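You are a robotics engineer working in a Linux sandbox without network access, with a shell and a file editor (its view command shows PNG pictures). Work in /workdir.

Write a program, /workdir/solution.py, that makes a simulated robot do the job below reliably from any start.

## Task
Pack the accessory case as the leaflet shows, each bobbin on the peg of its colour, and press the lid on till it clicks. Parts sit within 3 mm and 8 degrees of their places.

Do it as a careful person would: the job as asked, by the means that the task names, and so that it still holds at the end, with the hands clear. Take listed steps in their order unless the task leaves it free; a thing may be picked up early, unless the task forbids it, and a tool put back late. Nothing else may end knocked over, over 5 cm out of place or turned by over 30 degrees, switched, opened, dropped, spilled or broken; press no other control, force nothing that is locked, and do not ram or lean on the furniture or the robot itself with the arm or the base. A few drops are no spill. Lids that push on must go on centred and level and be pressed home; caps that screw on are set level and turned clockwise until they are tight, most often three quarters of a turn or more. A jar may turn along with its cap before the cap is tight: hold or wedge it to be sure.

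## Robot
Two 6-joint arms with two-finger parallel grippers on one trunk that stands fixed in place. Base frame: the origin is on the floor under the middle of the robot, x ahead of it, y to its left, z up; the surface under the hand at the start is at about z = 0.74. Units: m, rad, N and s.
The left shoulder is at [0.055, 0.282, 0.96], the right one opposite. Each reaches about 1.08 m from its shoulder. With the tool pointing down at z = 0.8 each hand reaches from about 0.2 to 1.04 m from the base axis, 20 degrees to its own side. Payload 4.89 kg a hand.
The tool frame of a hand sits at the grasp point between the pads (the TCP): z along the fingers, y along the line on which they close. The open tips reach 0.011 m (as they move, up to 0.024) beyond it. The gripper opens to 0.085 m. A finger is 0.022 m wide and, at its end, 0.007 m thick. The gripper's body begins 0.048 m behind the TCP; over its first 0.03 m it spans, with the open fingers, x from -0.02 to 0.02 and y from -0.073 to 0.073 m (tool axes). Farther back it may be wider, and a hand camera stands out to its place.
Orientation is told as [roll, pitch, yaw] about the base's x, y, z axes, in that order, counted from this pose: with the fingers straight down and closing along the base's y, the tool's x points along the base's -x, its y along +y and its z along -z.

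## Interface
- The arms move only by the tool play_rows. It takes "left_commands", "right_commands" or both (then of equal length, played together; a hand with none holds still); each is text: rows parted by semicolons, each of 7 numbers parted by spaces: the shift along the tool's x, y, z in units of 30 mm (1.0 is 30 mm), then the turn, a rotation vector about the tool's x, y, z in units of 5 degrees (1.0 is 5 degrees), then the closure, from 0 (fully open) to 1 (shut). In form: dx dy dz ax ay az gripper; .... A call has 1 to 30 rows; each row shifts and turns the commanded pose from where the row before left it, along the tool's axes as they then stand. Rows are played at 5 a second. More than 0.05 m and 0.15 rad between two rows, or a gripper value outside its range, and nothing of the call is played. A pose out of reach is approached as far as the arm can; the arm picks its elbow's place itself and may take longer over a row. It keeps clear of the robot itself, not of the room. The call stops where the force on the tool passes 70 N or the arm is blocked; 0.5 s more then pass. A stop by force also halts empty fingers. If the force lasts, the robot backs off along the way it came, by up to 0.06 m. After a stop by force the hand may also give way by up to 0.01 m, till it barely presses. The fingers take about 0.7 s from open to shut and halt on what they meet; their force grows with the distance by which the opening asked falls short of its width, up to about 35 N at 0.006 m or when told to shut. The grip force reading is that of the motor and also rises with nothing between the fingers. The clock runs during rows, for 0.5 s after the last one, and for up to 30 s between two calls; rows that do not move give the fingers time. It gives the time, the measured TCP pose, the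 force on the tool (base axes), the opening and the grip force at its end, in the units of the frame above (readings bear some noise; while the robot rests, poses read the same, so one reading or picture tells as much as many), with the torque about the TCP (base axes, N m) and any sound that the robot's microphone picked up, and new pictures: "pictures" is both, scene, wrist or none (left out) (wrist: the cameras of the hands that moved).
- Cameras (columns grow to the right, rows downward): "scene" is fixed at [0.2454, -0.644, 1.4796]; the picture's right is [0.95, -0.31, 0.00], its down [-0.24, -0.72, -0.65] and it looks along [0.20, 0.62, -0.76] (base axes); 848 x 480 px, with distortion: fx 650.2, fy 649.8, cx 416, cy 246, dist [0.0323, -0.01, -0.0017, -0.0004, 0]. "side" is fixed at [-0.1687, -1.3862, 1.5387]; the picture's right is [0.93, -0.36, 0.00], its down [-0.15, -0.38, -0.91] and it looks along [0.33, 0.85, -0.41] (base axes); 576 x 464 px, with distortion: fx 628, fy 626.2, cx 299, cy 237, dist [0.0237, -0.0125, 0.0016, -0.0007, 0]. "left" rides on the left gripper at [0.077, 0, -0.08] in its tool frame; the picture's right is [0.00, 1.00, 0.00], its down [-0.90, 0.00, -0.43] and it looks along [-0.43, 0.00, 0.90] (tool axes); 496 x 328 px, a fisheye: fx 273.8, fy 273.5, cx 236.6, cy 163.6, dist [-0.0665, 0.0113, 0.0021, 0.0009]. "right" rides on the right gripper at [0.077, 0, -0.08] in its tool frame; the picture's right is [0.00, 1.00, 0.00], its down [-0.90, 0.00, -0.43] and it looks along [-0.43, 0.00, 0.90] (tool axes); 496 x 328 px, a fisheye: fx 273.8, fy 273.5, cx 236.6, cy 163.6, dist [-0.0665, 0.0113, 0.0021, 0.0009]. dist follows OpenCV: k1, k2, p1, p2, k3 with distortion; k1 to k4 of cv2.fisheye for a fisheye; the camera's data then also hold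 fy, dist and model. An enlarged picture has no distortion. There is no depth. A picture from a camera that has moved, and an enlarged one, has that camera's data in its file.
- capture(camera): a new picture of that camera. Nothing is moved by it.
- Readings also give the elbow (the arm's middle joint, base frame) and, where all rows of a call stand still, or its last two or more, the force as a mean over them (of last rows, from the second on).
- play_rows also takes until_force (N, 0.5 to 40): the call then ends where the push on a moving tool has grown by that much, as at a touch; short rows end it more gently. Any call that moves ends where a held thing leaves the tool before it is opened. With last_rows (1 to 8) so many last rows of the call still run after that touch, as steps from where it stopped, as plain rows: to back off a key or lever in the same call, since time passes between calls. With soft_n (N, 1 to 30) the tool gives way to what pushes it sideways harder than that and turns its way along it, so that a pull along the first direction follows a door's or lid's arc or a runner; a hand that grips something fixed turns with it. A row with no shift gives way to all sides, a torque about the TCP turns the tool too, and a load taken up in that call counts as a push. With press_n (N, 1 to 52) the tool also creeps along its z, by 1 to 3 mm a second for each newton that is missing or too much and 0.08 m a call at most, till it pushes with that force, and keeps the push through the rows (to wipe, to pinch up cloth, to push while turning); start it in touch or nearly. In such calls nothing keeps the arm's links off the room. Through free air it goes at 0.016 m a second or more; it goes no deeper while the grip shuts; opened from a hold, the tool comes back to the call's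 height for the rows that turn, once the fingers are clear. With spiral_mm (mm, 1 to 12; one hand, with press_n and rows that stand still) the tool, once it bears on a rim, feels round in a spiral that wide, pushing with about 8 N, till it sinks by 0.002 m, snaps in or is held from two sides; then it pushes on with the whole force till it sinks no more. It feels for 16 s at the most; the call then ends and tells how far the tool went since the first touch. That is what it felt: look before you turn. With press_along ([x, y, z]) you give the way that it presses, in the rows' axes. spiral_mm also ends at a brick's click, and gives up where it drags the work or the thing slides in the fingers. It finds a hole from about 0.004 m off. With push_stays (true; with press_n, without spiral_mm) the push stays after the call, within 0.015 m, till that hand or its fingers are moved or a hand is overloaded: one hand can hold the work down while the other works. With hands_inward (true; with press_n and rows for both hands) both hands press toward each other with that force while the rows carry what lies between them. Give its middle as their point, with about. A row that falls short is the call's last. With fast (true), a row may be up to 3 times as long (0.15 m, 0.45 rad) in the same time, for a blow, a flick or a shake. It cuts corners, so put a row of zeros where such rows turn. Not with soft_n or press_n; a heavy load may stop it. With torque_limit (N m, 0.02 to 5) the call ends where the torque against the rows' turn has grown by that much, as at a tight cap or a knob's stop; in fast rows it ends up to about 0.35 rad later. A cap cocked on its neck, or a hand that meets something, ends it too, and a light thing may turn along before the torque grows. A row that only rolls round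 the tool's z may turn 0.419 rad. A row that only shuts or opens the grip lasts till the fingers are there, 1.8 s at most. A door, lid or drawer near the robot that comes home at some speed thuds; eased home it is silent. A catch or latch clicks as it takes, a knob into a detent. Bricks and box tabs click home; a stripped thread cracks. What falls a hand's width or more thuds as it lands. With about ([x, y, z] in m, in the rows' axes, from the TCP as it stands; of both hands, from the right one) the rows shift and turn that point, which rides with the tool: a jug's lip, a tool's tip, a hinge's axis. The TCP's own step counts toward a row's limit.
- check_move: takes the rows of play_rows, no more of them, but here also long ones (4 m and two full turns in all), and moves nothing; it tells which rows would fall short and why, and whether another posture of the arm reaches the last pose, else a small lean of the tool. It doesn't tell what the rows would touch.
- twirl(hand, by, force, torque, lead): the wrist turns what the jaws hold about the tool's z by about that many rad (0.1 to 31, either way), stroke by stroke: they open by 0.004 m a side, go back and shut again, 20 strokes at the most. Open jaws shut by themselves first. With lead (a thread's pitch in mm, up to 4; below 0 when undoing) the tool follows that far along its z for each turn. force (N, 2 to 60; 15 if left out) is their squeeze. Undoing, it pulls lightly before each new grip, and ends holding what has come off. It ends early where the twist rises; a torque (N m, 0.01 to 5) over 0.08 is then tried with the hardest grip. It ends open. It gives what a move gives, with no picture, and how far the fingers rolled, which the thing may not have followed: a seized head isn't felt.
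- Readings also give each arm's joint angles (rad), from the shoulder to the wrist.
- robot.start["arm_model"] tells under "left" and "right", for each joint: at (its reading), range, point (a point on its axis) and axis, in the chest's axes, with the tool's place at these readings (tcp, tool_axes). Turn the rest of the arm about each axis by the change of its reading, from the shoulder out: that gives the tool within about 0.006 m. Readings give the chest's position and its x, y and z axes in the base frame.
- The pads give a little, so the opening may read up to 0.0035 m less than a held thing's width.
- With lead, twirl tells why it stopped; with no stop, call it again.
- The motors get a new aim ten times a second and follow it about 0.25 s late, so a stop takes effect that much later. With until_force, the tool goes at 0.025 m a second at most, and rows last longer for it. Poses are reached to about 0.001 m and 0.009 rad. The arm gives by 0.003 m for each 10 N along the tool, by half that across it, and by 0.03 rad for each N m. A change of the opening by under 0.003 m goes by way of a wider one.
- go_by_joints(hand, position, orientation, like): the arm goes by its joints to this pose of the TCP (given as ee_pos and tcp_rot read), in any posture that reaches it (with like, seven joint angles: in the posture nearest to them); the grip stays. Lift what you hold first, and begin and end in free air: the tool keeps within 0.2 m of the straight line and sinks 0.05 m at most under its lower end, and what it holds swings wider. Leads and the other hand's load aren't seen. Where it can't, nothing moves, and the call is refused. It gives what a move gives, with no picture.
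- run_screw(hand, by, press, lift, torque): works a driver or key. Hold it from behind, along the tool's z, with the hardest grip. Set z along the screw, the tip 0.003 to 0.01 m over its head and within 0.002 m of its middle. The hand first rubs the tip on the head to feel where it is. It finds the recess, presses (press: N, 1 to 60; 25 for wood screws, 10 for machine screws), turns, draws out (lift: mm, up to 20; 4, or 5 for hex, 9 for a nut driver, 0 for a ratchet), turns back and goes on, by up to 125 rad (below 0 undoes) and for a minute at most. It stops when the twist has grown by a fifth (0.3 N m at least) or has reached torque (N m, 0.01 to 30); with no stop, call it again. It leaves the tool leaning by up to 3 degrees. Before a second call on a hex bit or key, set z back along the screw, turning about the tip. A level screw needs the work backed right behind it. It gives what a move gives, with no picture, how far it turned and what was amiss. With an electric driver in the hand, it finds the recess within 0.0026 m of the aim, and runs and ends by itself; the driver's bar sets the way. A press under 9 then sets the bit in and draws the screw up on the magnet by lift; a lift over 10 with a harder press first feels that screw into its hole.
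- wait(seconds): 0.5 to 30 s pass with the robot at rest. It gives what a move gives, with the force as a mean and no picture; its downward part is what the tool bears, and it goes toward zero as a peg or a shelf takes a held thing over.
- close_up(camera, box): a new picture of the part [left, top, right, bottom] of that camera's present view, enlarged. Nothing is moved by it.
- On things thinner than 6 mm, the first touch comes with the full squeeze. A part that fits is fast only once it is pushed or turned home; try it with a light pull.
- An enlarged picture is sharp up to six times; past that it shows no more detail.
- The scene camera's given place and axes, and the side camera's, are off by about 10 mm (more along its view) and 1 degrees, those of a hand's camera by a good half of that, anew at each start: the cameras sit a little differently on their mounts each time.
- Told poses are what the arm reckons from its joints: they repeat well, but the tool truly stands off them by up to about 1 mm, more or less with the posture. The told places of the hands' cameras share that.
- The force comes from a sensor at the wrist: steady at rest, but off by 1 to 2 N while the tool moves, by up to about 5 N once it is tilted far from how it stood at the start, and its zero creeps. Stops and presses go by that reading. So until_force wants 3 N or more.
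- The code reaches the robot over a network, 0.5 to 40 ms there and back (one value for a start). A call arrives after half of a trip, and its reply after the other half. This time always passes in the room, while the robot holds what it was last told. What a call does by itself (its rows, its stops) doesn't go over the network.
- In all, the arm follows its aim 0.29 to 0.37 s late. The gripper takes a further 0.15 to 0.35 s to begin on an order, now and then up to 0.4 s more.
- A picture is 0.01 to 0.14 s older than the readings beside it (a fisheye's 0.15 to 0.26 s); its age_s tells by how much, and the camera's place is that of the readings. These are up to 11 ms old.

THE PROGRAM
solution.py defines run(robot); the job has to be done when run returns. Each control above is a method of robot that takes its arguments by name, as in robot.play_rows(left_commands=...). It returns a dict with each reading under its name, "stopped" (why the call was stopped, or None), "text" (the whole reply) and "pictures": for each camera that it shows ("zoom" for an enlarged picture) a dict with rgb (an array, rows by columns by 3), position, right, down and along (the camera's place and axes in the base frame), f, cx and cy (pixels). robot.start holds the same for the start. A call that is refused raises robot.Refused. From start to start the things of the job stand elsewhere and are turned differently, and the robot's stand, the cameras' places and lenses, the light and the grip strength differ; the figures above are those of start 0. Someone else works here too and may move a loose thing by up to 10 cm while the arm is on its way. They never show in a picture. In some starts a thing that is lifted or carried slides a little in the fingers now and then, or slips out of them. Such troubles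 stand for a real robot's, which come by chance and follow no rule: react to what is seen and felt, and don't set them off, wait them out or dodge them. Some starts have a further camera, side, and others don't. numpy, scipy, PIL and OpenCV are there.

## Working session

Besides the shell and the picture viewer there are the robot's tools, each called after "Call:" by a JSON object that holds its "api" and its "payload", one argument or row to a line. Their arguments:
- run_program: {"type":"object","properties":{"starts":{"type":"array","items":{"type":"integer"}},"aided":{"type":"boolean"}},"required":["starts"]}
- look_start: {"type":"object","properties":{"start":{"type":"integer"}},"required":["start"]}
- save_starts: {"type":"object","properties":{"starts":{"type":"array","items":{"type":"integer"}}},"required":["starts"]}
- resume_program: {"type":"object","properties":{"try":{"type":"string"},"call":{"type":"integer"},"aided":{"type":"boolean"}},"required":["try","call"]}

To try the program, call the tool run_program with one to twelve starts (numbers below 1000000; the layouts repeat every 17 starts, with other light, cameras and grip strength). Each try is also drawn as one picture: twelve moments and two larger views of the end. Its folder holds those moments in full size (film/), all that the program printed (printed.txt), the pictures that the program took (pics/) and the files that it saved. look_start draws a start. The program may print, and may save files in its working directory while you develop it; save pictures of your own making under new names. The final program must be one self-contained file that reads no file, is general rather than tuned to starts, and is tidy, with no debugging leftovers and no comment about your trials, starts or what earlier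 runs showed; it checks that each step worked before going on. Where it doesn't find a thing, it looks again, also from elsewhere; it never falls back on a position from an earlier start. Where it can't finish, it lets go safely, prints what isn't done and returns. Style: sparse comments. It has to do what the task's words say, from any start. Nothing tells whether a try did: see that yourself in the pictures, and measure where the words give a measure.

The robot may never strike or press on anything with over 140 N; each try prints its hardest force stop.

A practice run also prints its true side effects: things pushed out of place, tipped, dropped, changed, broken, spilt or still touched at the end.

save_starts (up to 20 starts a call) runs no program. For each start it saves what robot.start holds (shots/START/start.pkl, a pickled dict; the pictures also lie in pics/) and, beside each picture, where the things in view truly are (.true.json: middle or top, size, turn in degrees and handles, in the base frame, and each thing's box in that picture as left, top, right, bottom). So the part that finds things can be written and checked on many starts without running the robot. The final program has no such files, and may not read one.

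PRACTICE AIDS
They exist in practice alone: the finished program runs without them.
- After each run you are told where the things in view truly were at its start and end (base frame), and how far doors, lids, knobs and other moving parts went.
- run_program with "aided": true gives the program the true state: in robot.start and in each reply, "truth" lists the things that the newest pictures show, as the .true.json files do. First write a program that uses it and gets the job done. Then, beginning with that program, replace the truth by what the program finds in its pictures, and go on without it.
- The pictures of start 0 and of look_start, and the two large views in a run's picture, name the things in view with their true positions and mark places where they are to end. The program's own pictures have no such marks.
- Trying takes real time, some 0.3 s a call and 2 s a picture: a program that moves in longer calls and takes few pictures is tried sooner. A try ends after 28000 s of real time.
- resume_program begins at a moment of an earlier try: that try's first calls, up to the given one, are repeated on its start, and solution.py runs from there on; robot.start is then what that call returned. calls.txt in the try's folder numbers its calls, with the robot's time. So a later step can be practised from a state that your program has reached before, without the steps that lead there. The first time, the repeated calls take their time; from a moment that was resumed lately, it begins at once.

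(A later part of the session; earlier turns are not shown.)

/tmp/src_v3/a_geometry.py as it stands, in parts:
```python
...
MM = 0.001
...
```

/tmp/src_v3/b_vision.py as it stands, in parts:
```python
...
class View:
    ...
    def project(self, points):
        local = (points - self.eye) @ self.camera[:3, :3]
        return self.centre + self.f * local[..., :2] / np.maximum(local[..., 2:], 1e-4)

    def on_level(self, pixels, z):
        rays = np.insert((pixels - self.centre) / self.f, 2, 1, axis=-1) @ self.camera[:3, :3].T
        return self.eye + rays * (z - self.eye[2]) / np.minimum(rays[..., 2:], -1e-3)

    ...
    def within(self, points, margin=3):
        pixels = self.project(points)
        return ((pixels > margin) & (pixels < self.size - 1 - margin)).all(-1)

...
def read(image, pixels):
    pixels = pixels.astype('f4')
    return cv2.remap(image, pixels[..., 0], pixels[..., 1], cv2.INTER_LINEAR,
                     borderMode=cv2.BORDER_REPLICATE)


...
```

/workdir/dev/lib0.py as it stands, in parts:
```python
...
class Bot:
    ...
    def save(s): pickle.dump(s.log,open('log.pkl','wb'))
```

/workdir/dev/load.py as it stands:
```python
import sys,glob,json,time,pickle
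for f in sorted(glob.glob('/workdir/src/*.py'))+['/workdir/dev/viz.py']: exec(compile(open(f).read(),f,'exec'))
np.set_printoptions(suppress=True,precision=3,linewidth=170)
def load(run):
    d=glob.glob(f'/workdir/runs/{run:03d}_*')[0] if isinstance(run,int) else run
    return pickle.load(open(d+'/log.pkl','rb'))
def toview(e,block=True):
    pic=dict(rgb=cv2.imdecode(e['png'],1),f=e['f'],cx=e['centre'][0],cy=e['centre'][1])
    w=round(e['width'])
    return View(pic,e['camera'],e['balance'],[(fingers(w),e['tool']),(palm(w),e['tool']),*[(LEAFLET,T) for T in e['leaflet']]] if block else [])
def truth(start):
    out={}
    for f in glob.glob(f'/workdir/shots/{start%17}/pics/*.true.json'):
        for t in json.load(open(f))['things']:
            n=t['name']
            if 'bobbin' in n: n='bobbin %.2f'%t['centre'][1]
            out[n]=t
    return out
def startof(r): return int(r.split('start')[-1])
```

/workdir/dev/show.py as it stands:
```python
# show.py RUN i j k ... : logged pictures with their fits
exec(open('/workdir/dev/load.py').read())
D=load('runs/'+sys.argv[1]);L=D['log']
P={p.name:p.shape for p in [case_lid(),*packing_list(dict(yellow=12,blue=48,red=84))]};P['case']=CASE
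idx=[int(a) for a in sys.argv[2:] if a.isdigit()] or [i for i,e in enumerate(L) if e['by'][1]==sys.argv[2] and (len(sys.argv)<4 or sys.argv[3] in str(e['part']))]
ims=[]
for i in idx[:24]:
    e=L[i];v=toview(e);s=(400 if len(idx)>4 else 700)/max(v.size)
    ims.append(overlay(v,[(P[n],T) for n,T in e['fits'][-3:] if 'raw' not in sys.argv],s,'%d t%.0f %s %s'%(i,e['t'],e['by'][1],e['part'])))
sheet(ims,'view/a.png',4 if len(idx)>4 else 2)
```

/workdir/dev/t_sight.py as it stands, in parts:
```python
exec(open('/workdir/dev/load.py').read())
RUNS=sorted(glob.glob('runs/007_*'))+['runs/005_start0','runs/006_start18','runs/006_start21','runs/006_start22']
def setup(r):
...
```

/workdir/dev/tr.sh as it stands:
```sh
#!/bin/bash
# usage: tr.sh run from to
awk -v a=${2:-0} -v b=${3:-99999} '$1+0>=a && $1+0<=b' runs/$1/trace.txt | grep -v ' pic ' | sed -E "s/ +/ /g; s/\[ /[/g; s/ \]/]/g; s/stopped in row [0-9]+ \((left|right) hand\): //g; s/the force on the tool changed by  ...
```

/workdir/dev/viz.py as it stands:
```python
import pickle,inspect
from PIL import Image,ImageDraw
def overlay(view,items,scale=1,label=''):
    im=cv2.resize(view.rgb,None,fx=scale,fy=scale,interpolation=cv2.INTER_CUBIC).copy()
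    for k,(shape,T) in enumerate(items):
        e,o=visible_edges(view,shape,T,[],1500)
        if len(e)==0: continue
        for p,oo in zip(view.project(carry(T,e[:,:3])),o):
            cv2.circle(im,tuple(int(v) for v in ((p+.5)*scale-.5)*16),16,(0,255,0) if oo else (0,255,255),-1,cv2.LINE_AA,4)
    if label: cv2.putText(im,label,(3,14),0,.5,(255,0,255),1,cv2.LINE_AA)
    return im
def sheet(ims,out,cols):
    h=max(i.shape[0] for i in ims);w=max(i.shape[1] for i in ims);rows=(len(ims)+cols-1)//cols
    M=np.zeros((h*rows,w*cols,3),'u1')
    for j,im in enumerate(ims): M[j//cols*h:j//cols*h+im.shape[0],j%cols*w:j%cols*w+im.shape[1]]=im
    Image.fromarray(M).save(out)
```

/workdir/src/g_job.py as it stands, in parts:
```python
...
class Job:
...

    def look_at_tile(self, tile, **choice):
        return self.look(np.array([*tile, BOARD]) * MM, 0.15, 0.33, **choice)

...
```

```bash
cd /workdir && cat > /tmp/q.py <<'E'
import pickle,numpy as np,cv2,json,glob
from PIL import Image
ims=[]
for st in range(17):
    S=pickle.load(open(f'shots/{st}/start.pkl','rb'))
    c=[t for f in glob.glob(f'shots/{st}/pics/*.true.json') for t in json.load(open(f))['things'] if t['name']=='accessory case'][0]['centre']
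    p=S['pictures']['scene'];R=np.array([p['right'],p['down'],p['along']]);t=np.array(p['position'])
    K=np.array([[p['f'],0,p['cx']],[0,p['fy'],p['cy']],[0,0,1]])
    im=np.clip(p['rgb']*1.3,0,255).astype('u1').copy()
    L=lambda a,b:np.linspace(a,b,60)+(c[0],c[1],0)
    for P,col in((L((-.235,-.8,.74),(-.235,.55,.74)),(255,0,0)),(L((-.235,.55,.74),(.6,.55,.74)),(255,0,0)),(L((-.9,.7,0),(.6,.7,0)),(0,255,0))):
        q=cv2.projectPoints(((P-t)@R.T),np.zeros(3),np.zeros(3),K,np.array(p['dist']))[0][:,0]
        for u in q: cv2.circle(im,(int(u[0]),int(u[1])),2,col,-1)
    cv2.putText(im,f'{st} {c[:2]}',(5,25),0,.8,(255,0,255),2)
    ims.append(cv2.resize(im,(480,272),interpolation=cv2.INTER_AREA))
    print(st,c,list(S['pictures']),t.round(2))
Image.fromarray(np.vstack([np.hstack(ims[i:i+4]) for i in range(0,16,4)])).save('view/a.png')
E
python /tmp/q.py
```

```text
0 [0.47, 0.005, 0.767] ['scene', 'right', 'left', 'side'] [ 0.25 -0.64  1.48]
1 [0.57, 0.055, 0.767] ['scene', 'right', 'left', 'side'] [0.86 0.34 1.65]
2 [0.62, 0.055, 0.767] ['scene', 'right', 'left', 'side'] [0.84 0.51 1.58]
3 [0.47, 0.005, 0.767] ['scene', 'right', 'left', 'side'] [ 0.09 -0.7   1.44]
4 [0.52, -0.095, 0.767] ['scene', 'right', 'left', 'side'] [ 0.18 -0.78  1.36]
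5 [0.67, -0.045, 0.767] ['scene', 'right', 'left', 'side'] [0.25 0.45 1.6 ]
6 [0.67, 0.055, 0.767] ['scene', 'right', 'left', 'side'] [0.82 0.65 1.51]
7 [0.52, -0.095, 0.767] ['scene', 'right', 'left', 'side'] [ 0.22 -0.86  1.4 ]
8 [0.52, 0.005, 0.767] ['scene', 'right', 'left', 'side'] [ 0.04 -0.06  1.73]
9 [0.57, 0.105, 0.767] ['scene', 'right', 'left', 'side'] [0.29 0.24 1.8 ]
10 [0.52, 0.105, 0.767] ['scene', 'right', 'left', 'side'] [ 0.25 -0.72  1.38]
11 [0.52, 0.005, 0.767] ['scene', 'right', 'left', 'side'] [ 0.2  -0.63  1.53]
12 [0.47, 0.005, 0.767] ['scene', 'right', 'left', 'side'] [ 0.04 -0.77  1.29]
13 [0.57, 0.005, 0.767] ['scene', 'right', 'left', 'side'] [ 0.27 -0.71  1.45]
14 [0.52, -0.045, 0.767] ['scene', 'right', 'left', 'side'] [ 0.06 -0.65  1.43]
15 [0.67, 0.005, 0.767] ['scene', 'right', 'left', 'side'] [ 0.28 -0.64  1.44]
16 [0.62, -0.095, 0.767] ['scene', 'right', 'left', 'side'] [0.86 0.36 1.56]
```

View /workdir/view/a.png

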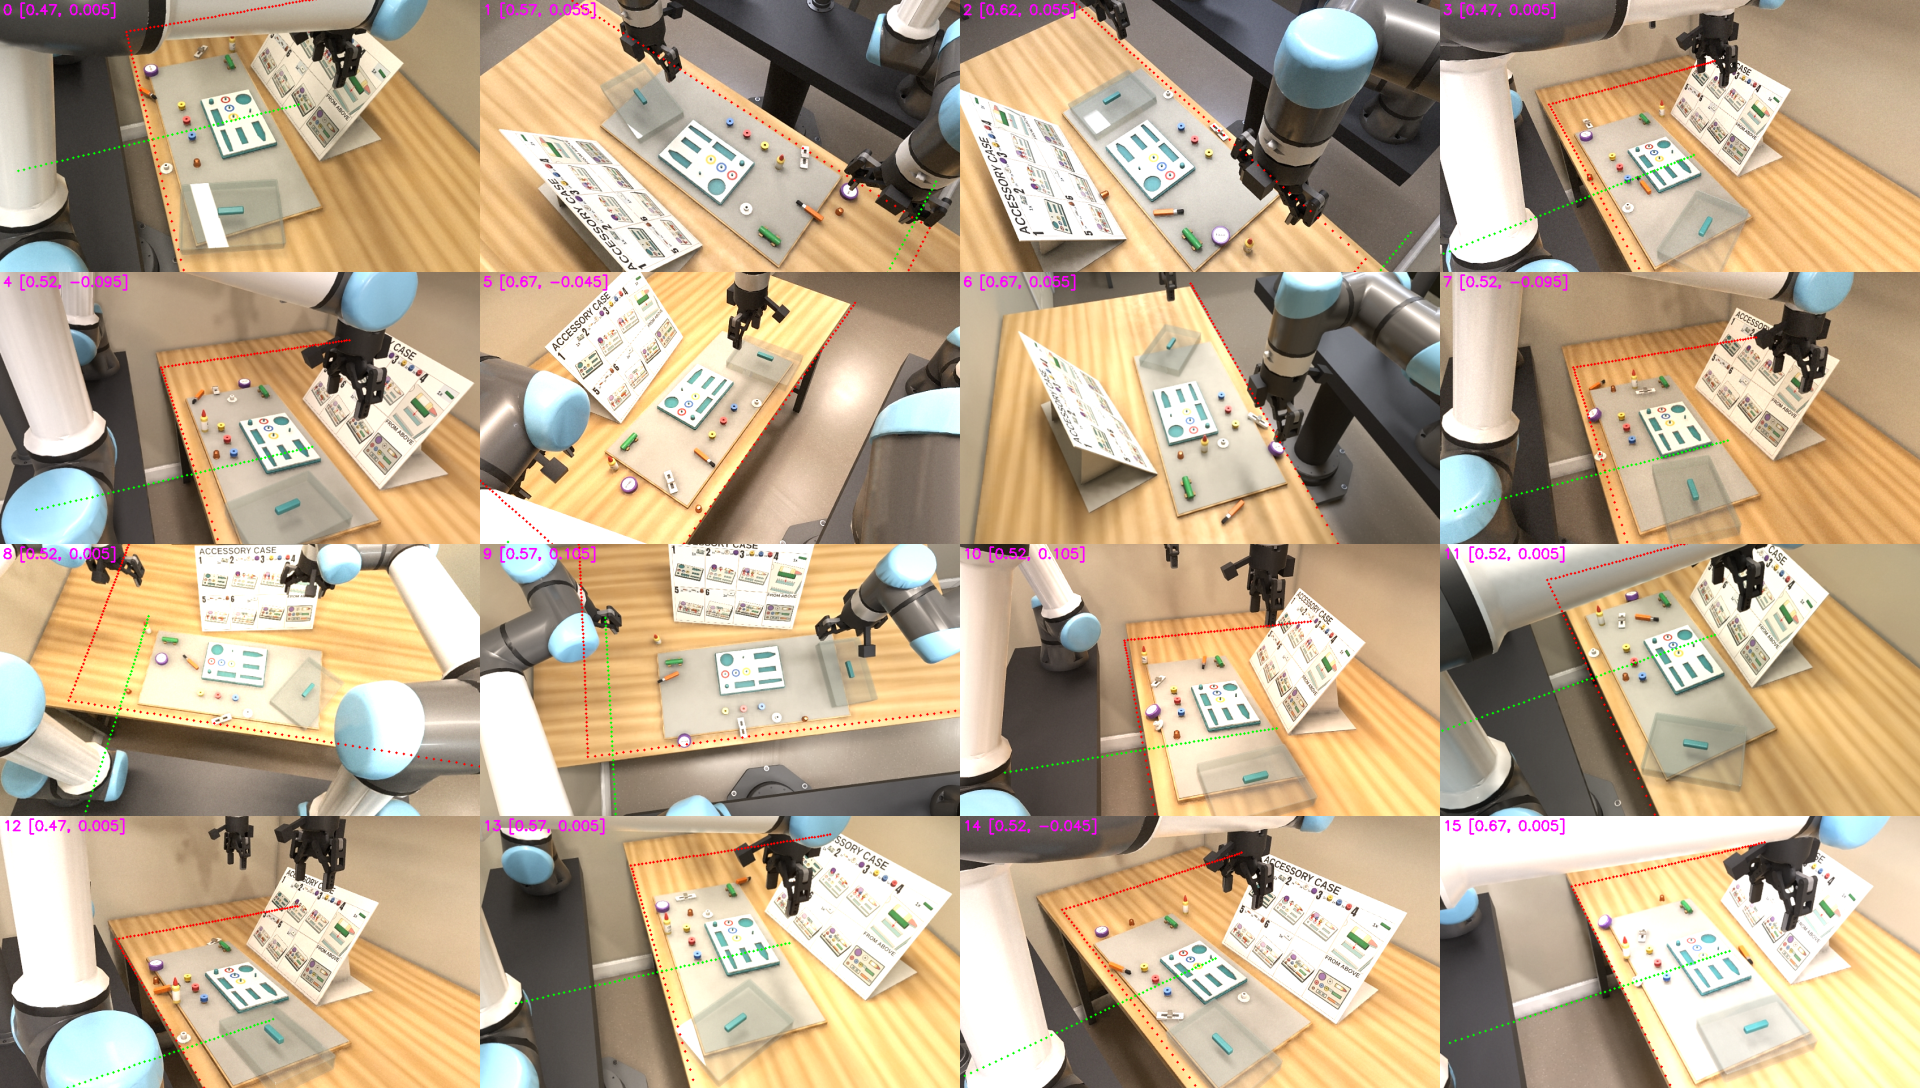

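```bash
cd /workdir && cat > /tmp/q.py <<'E'
exec(open('/workdir/dev/load.py').read())
ims=[]
for r in ['010_start37','010_start34','010_start36','010_start49','010_start40','010_start44']:
    D=load('runs/'+r);L=D['log']
    c=[(toview(e).on_level(toview(e).size/2,-.028)[1],i) for i,e in enumerate(L) if 'look_at_tile' in e['by']]
    for y,i in sorted(c)[::-1][:2]:
        v=toview(L[i]);x,yy=np.meshgrid(np.arange(-350,350,2.),np.arange(900,250,-2.))
        P=np.dstack([x,yy,0*x-28])*MM
        im=read(v.rgb,v.project(P));im[~v.within(P)]=0
        for k in range(300,900,100): im[(900-k)//2,::4]=(255,0,0);cv2.putText(im,str(k),(0,(900-k)//2),0,.4,(255,0,0))
        cv2.putText(im,r[4:]+' %d'%i,(100,15),0,.5,(255,0,255));ims.append(im)
sheet(ims,'view/a.png',4)
E
python /tmp/q.py; python - <<'E'
import pickle,numpy as np
S=pickle.load(open('/workdir/shots/0/start.pkl','rb'));m=S['arm_model']['left']
for k in m: print(k,np.round(m[k],3).tolist())
E
```

```text
at [0.033, 0.001, 0.0, 1.877, 1.878, 1.571, 0.033]
range [[-2.967, 2.967], [-1.658, 1.955], [0.0, 0.0], [0.035, 2.862], [-1.152, 4.765], [-2.967, 2.967], [-3.054, 3.054]]
point [[0.06, 0.42, 0.0], [0.056, 0.282, 0.0], [0.056, 0.282, 0.0], [0.06, 0.413, 0.425], [0.434, 0.401, 0.306], [0.43, 0.274, 0.306], [0.53, 0.27, 0.207]]
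axis [[0.0, 0.0, -1.0], [0.033, 1.0, 0.0], [0.0, 0.0, 0.0], [0.033, 1.0, 0.0], [-0.033, -1.0, 0.0], [1.0, -0.033, 0.0], [-0.0, -0.0, 1.0]]Traceback (most recent call last):
  File "<stdin>", line 3, in <module>
    return _wrapfunc(a, 'round', decimals=decimals, out=out)
    return _wrapit(obj, method, *args, **kwds)
    result = getattr(arr, method)(*args, **kwds)
numpy._core._exceptions._UFuncOutputCastingError: Cannot cast ufunc 'multiply' output from dtype('float64') to dtype('bool') with casting rule 'same_kind'
```

View /workdir/view/a.png

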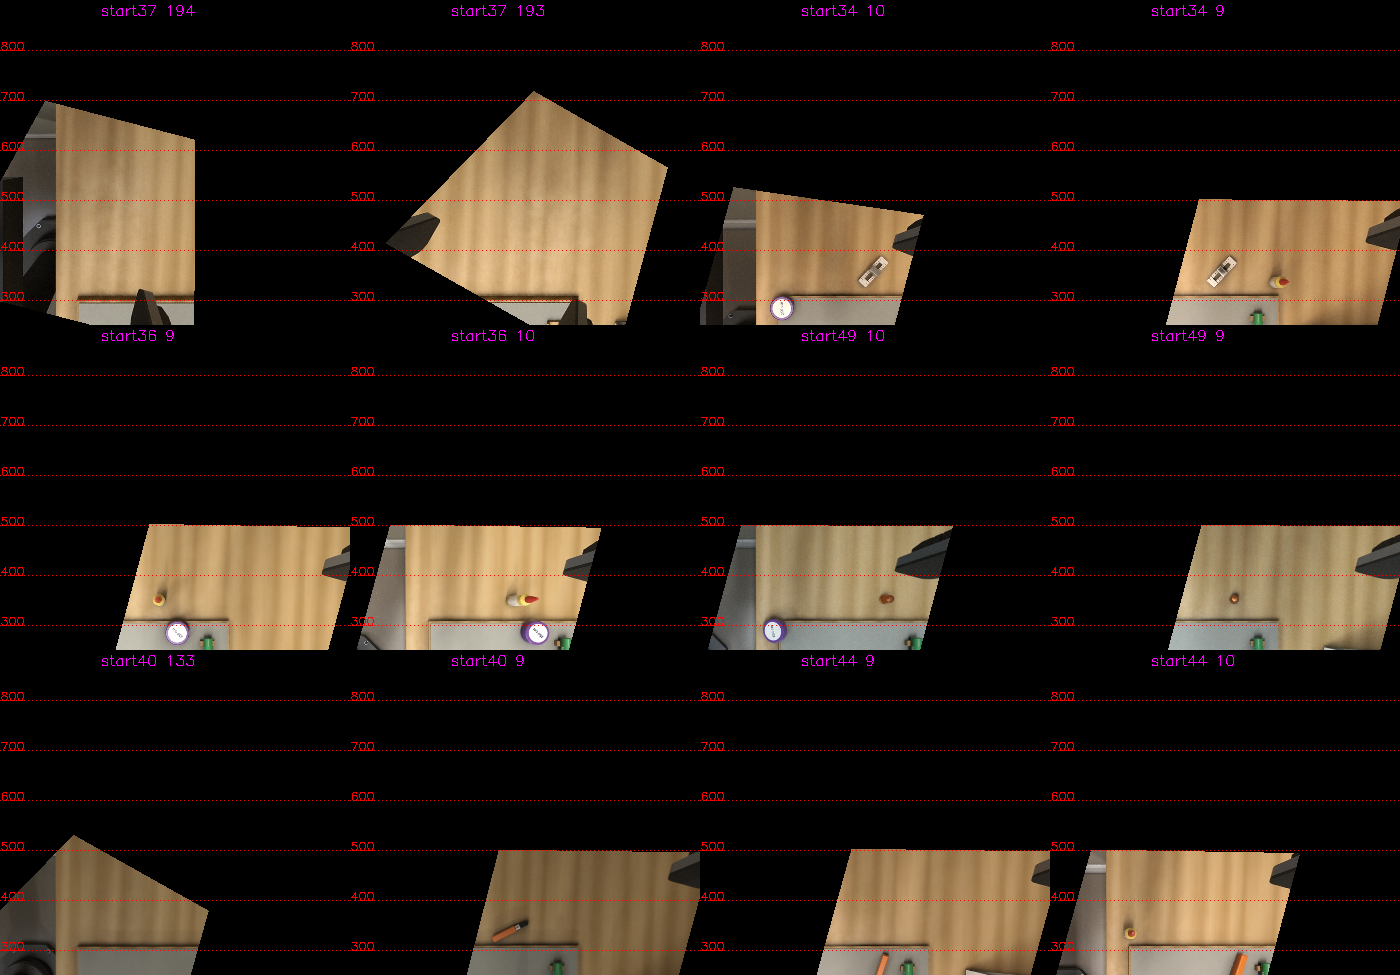

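```bash
cd /workdir && cat > /tmp/q.py <<'E'
exec(open('/workdir/dev/load.py').read())
ims=[]
for r in sorted(glob.glob('runs/010_*'))+sorted(glob.glob('runs/007_*')):
    D=load(r);L=D['log'];best=None
    x,yy=np.meshgrid(np.arange(-480,-280,2.),np.arange(1300,600,-2.));P=np.dstack([x,yy,0*x-768])*MM
    c=[(toview(e).within(P[::10,::10]).mean(),i) for i,e in enumerate(L) if 'look_at_tile' in e['by']]
    v=toview(L[max(c)[1]])
    im=np.clip(read(v.rgb,v.project(P))*1.5,0,255).astype('u1');im[~v.within(P)]=0
    for k in range(700,1300,100): im[(1300-k)//2,::4]=(255,0,0);cv2.putText(im,str(k),(0,(1300-k)//2),0,.4,(255,0,0))
    cv2.putText(im,r[-7:],(20,15),0,.5,(255,0,255));ims.append(im)
sheet(ims,'view/a.png',18)
E
python /tmp/q.py
```

```text
(no output)
```

View /workdir/view/a.png

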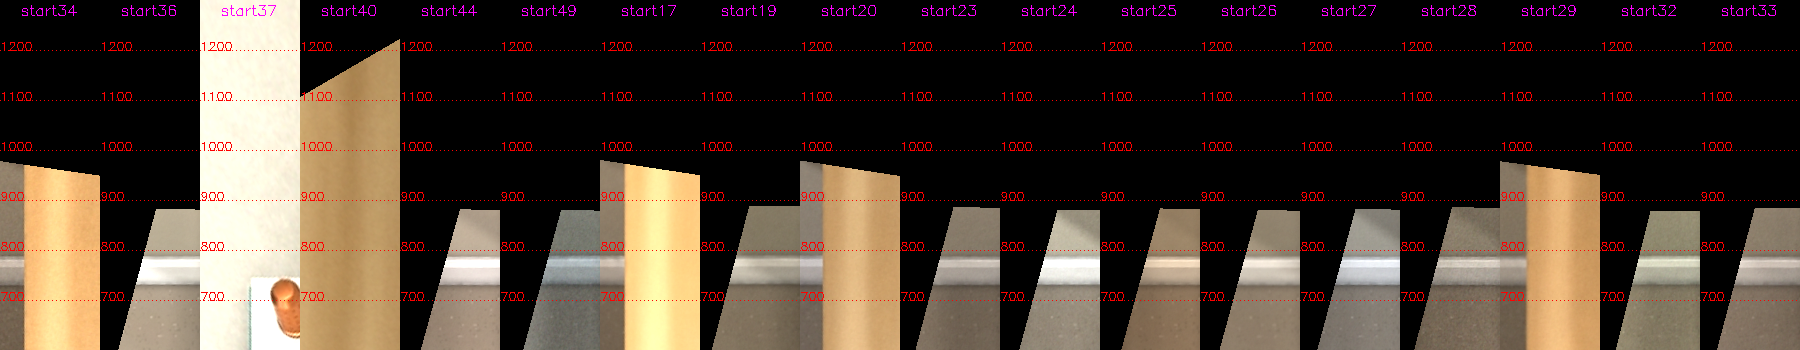

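```bash
cd /workdir && grep -c leant runs/*/trace.txt | grep -v ":0"; dev/tr.sh 010_start40 0 9999 170 | awk '/pack button/{f=1} f' | head -64; python dev/show.py 010_start37 examine slide
```

```text
runs/010_start34/trace.txt:1
runs/010_start36/trace.txt:2
 508.7 pack buttonhole slide
 508.7 locate buttonhole slide
 515.0 sight buttonhole slide n1 merit 0.76 [-207.4 96. -10.7] z[-34 0 94]
 521.4 sight buttonhole slide n2 merit 0.71 [-207.2 95.7 -10.8] z[-33 0 94]
 521.4 is_seated False buttonhole slide [-159.6 71.9 -13.1]mm [-7.2 -18.2 41.8]deg
 521.4 pick [-207.2 95.7 -10.8] z[-33 0 94]
 526.7 approach left w19 seat tool [-214.6 95.8 10.6] z[33 0 -94]
 526.7 pick fit score 0.68 [0.4 -0.5 0.]mm [0.2 0.2 0.1]deg 
 535.1 grip asked 10.0 width 20.1 force 19.9
 535.1 place None
 541.7 sight_held score 0.66 [-2.5 0.2 0.1]mm [-0.7 51.9 3.9]deg
 541.7 sight_case [0.2 -0.2 -0.]mm [-0. 0. 0.1]deg
 541.7 align [0.6 -19.5 -10.6]mm [51.9 -0.6 3.8]deg goal [-47. 4.3 14.4] z[-2 79 -62]
 541.7 !! lower Setback('the buttonhole slide cannot be set down as it is held')
 544.1 grip asked 10.0 width 20.1 force 20.3
 545.7 !! lower Setback('the buttonhole slide cannot be set down as it is held')
 547.0 grip asked 10.0 width 20.1 force 19.7
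 548.6 !! lower Setback('the buttonhole slide cannot be set down as it is held')
 549.9 grip asked 10.0 width 20.1 force 19.6
 549.9 recover 
 551.1 grip asked 10.0 width 20.1 force 19.4
 551.1 place [-124. -161. -6.7] z[0 0 100]
 559.5 sight_held score 0.66 [-5.8 -0.2 -4.9]mm [1.2 0.2 0.4]deg
 559.5 align [-0.1 -0.5 -7.6]mm [0.2 -0.4 1.1]deg goal [-138.4 -148.4 -2.2] z[58 -53 -61]
 559.5 !! lower Setback('the buttonhole slide cannot be set down as it is held')
 561.7 grip asked 10.0 width 20.1 force 20.1
 563.4 !! lower Setback('the buttonhole slide cannot be set down as it is held')
 564.6 grip asked 10.0 width 20.1 force 19.8
 566.2 !! lower Setback('the buttonhole slide cannot be set down as it is held')
 567.5 grip asked 10.0 width 20.1 force 19.9
 567.5 place [-124. -161. -6.7] z[0 0 100]
 567.5 !! lower Setback('the buttonhole slide cannot be set down as it is held')
 568.8 grip asked 10.0 width 20.1 force 19.6
 570.4 !! lower Setback('the buttonhole slide cannot be set down as it is held')
 571.7 grip asked 10.0 width 20.1 force 20.2
 573.3 !! lower Setback('the buttonhole slide cannot be set down as it is held')
 574.6 grip asked 10.0 width 20.1 force 19.8
 574.6 place [-206.8 95.3 -10.8] z[-33 0 95]
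 574.6 !! lower Setback('the buttonhole slide cannot be set down as it is held')
 575.9 grip asked 10.0 width 20.1 force 19.8
 577.5 !! lower Setback('the buttonhole slide cannot be set down as it is held')
 578.8 grip asked 10.0 width 20.1 force 19.7
 580.2 !! lower Setback('the buttonhole slide cannot be set down as it is held')
 581.5 grip asked 10.0 width 20.1 force 19.9
 591.9 play {'until_force': 5} | TOUCH | at [-138.2 -148.9 30.6] F[-0.9 -0.2 1.1] w20.1 
 593.3 grip asked 26.0 width 26.0 force 0.1
 595.7 locate buttonhole slide
 599.2 sight buttonhole slide n1 merit 0.71 [-113.7 -171.3 -6.8] z[0 0 100]
 605.6 sight buttonhole slide n2 merit 0.72 [-114.1 -171.4 -6.8] z[0 0 100]
 605.6 is_seated False buttonhole slide [-66.2 -195.1 -9.1]mm [-0.1 0.2 49.4]deg
 605.6 pick [-114.1 -171.4 -6.8] z[0 0 100]
 612.4 approach left w19 seat tool [-114. -171.3 15.9] z[0 0 -100]
 612.4 pick fit score 0.69 [0.2 -0.2 -0.2]mm [0.1 0.2 0.]deg 
 620.5 grip asked 10.0 width 20.1 force 19.7
 620.5 place None
 626.5 sight_held score 0.59 [-0.4 -0. -0.3]mm [0.7 0.8 0.5]deg
 626.5 sight_case [0.1 0.2 0.]mm [0. 0. 0.1]deg
 626.5 align [0.1 -0.4 -0.3]mm [0.8 0.7 0.5]deg goal [-47.7 23.4 24.6] z[-1 1 -100]
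 630.2 sight_held score 0.71 [0.3 0.2 0.5]mm [-1.4 -1.4 -0.6]deg
 630.2 sight_case [0.2 0.1 0.]mm [0. -0. -0.1]deg
 630.2 align [-0.1 0.9 0.5]mm [-1.4 -1.5 -0.9]deg goal [-47.9 24.3 25.2] z[1 -1 -100]
 632.3 sight_held score 0.72 [-0.1 -0. 0.2]mm [0.1 -0.3 0.2]deg
 632.3 sight_case [0.3 0.1 0.1]mm [-0. -0. -0.1]deg
 632.3 align [0.1 -0. 0.2]mm [-0.3 0.1 0.2]deg goal [-47.8 24.3 25.4] z[1 -2 -100]Traceback (most recent call last):
  File "/workdir/dev/show.py", line 10, in <module>
    sheet(ims,'view/a.png',4 if len(idx)>4 else 2)
    ~~~~~^^^^^^^^^^^^^^^^^^^^^^^^^^^^^^^^^^^^^^^^^
  File "/workdir/dev/viz.py", line 13, in sheet
    h=max(i.shape[0] for i in ims);w=max(i.shape[1] for i in ims);rows=(len(ims)+cols-1)//cols
ValueError: max() iterable argument is empty
```

View /workdir/view/a.png

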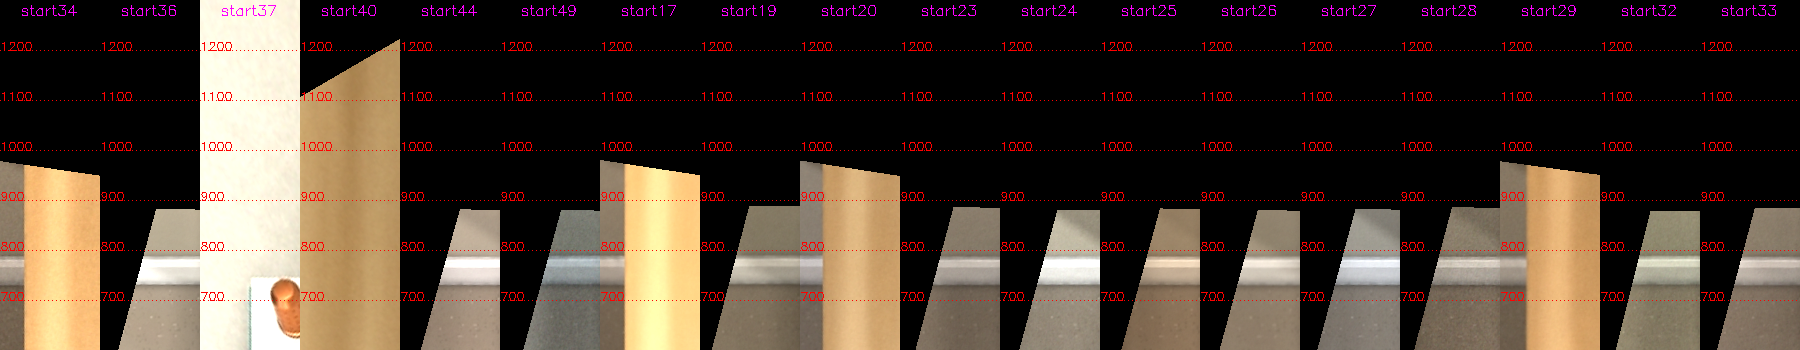

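```bash
cd /workdir && sed -i "s/if e\['by'\]\[1\]==sys.argv\[2\]/if sys.argv[2] in e['by'][:5]/" dev/show.py && python dev/show.py 010_start40 align slide && cp view/a.png view/b.png && python dev/show.py 010_start37 examine slide
```

```text
(no output)
```

View /workdir/view/b.png

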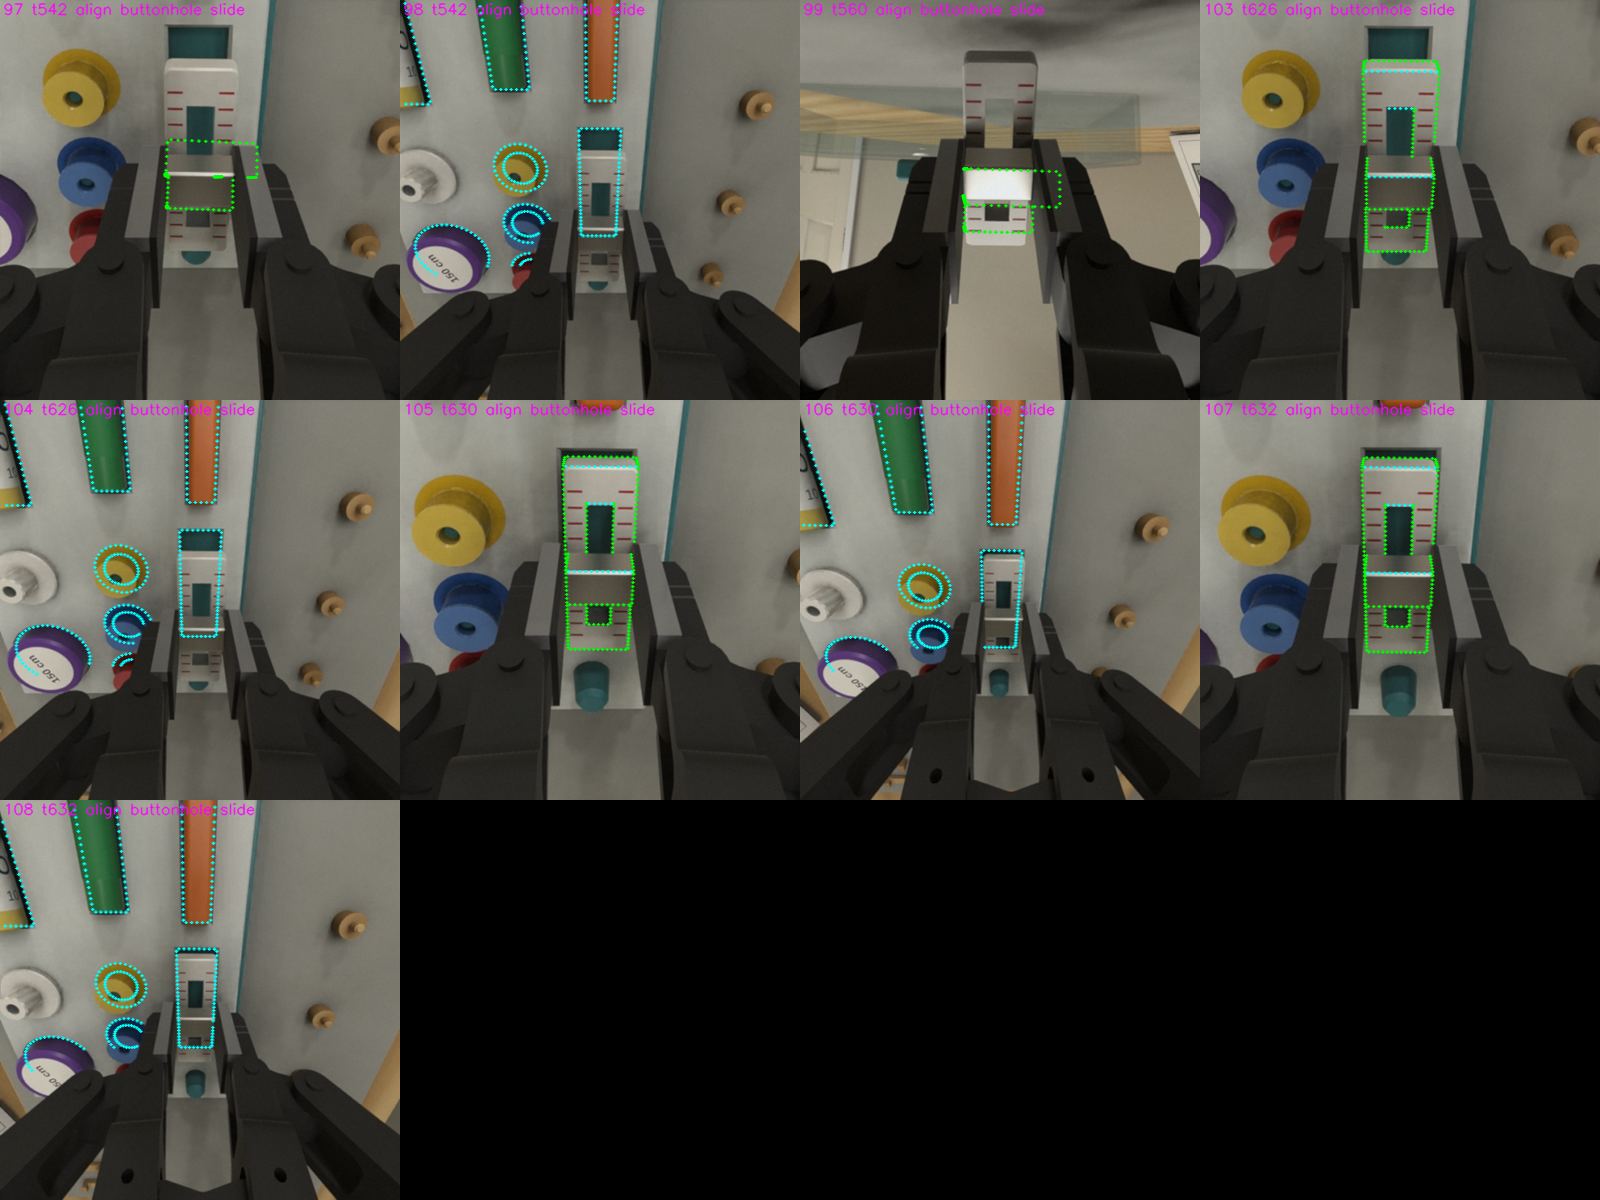

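View /workdir/view/a.png

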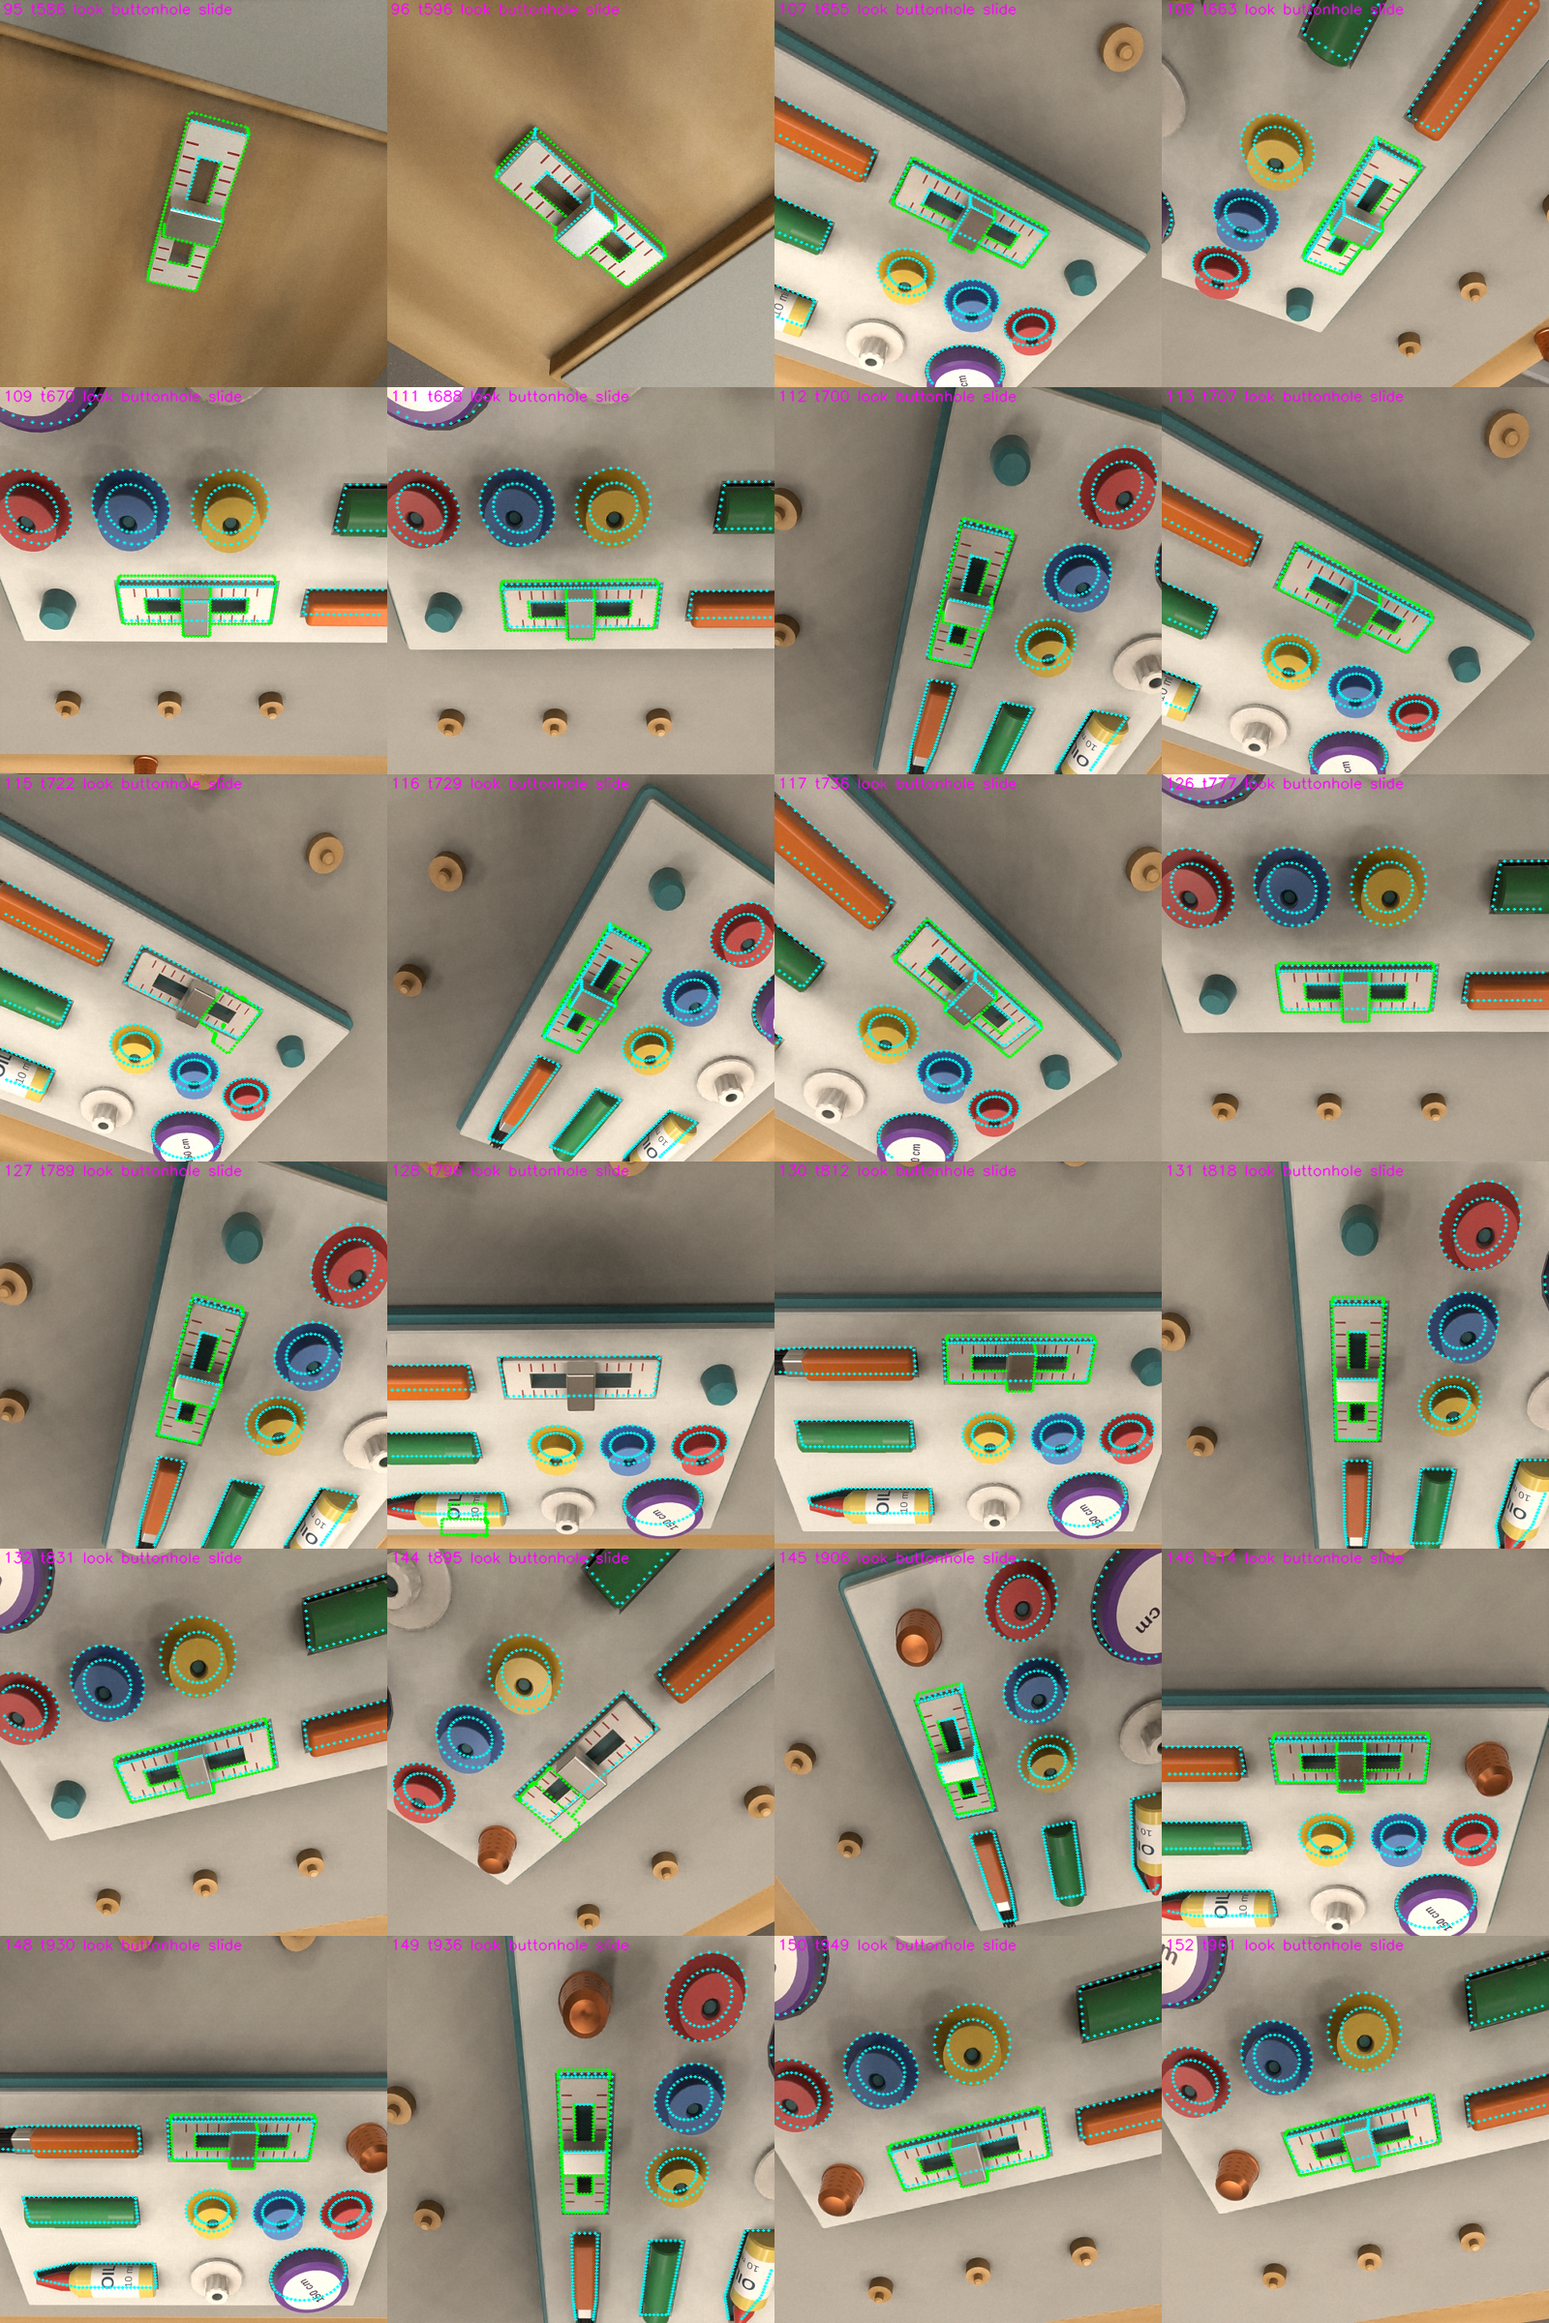

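```bash
cd /workdir && for r in 34 36 37 40 44 49; do dev/tr.sh 010_start$r 0 9999 170 | awk -v r=$r '/ pack /{p=$3" "$4} /sight_held/{s[p]=s[p]" "$4; l=$0; gsub(/[][a-z_]/," ",l); n=split(l,a," "); m=0; for(i=3;i<=n;i++){v=a[i]<0?-a[i]:a[i]; if(v>m)m=v}; if(m>1.9) print r,p,$0} END{for(k in s) printf "%s:%s; ", substr(k,1,6), s[k]; print ""}'; done
```

```text
case l: 0.89 0.93 0.88 0.93; cleani: 0.69 0.86; yellow: 0.86 0.76; tape m: 0.90 0.90; blue b: 0.88 0.90; spool : 0.86 0.86; needle: 0.78 0.76; oil dr: 0.78 0.87; button: 0.69 0.76; copper: 0.75 0.78; red bo: 0.81 0.86; 
36 buttonhole slide  632.3 sight_held score 0.80 [-0.2 -0. -0.4]mm [-0.8 3.5 -0.3]deg
case l: 0.80 0.80; cleani: 0.72 0.80; yellow: 0.86 0.82; tape m: 0.90 0.90; blue b: 0.85 0.90; spool : 0.82 0.85; needle: 0.83 0.87; oil dr: 0.84 0.86 0.80 0.84; button: 0.80 0.76 0.68 0.74; copper: 0.85 0.87 0.80 0.80; red bo: 0.85 0.87; 
37 buttonhole slide  753.1 sight_held score 0.64 [-1.5 0.3 6.6]mm [-2.5 6.1 0.6]deg
case l: 0.79 0.84; cleani: 0.83 0.82; yellow: 0.80 0.85; tape m: 0.92 0.91; blue b: 0.89 0.89; spool : 0.66 0.70; needle: 0.79 0.85; oil dr: 0.72 0.68; button: 0.61 0.75 0.64 0.60 0.64; copper: 0.80 0.80; red bo: 0.92 0.90; 
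40 needle tube  437.8 sight_held score 0.71 [-1.7 0.2 3.2]mm [-0.7 -4.5 -0.1]deg
40 buttonhole slide  541.7 sight_held score 0.66 [-2.5 0.2 0.1]mm [-0.7 51.9 3.9]deg
40 buttonhole slide  559.5 sight_held score 0.66 [-5.8 -0.2 -4.9]mm [1.2 0.2 0.4]deg
cleani: 0.68 0.73; yellow: 0.84 0.87; tape m: 0.87 0.87; blue b: 0.85 0.78; spool : 0.72 0.75; needle: 0.72 0.71 0.68; oil dr: 0.69 0.72 0.75 0.76; button: 0.66 0.66 0.59 0.71 0.72; red bo: 0.86 0.84; 
case l: 0.89 0.87; cleani: 0.73 0.75; yellow: 0.86 0.85; tape m: 0.84 0.84; blue b: 0.86 0.85; spool : 0.60 0.70; needle: 0.83 0.74; oil dr: 0.81 0.81; button: 0.67 0.72; copper: 0.84 0.81; red bo: 0.83 0.82; 
49 yellow bobbin  338.7 sight_held score 0.82 [-0.6 -0.1 0.3]mm [3.1 0.5 0.1]deg
yellow: 0.82 0.87; tape m: 0.89 0.91; blue b: 0.88 0.84; spool : 0.63 0.73; oil dr: 0.80 0.80; red bo: 0.84 0.84; 
```

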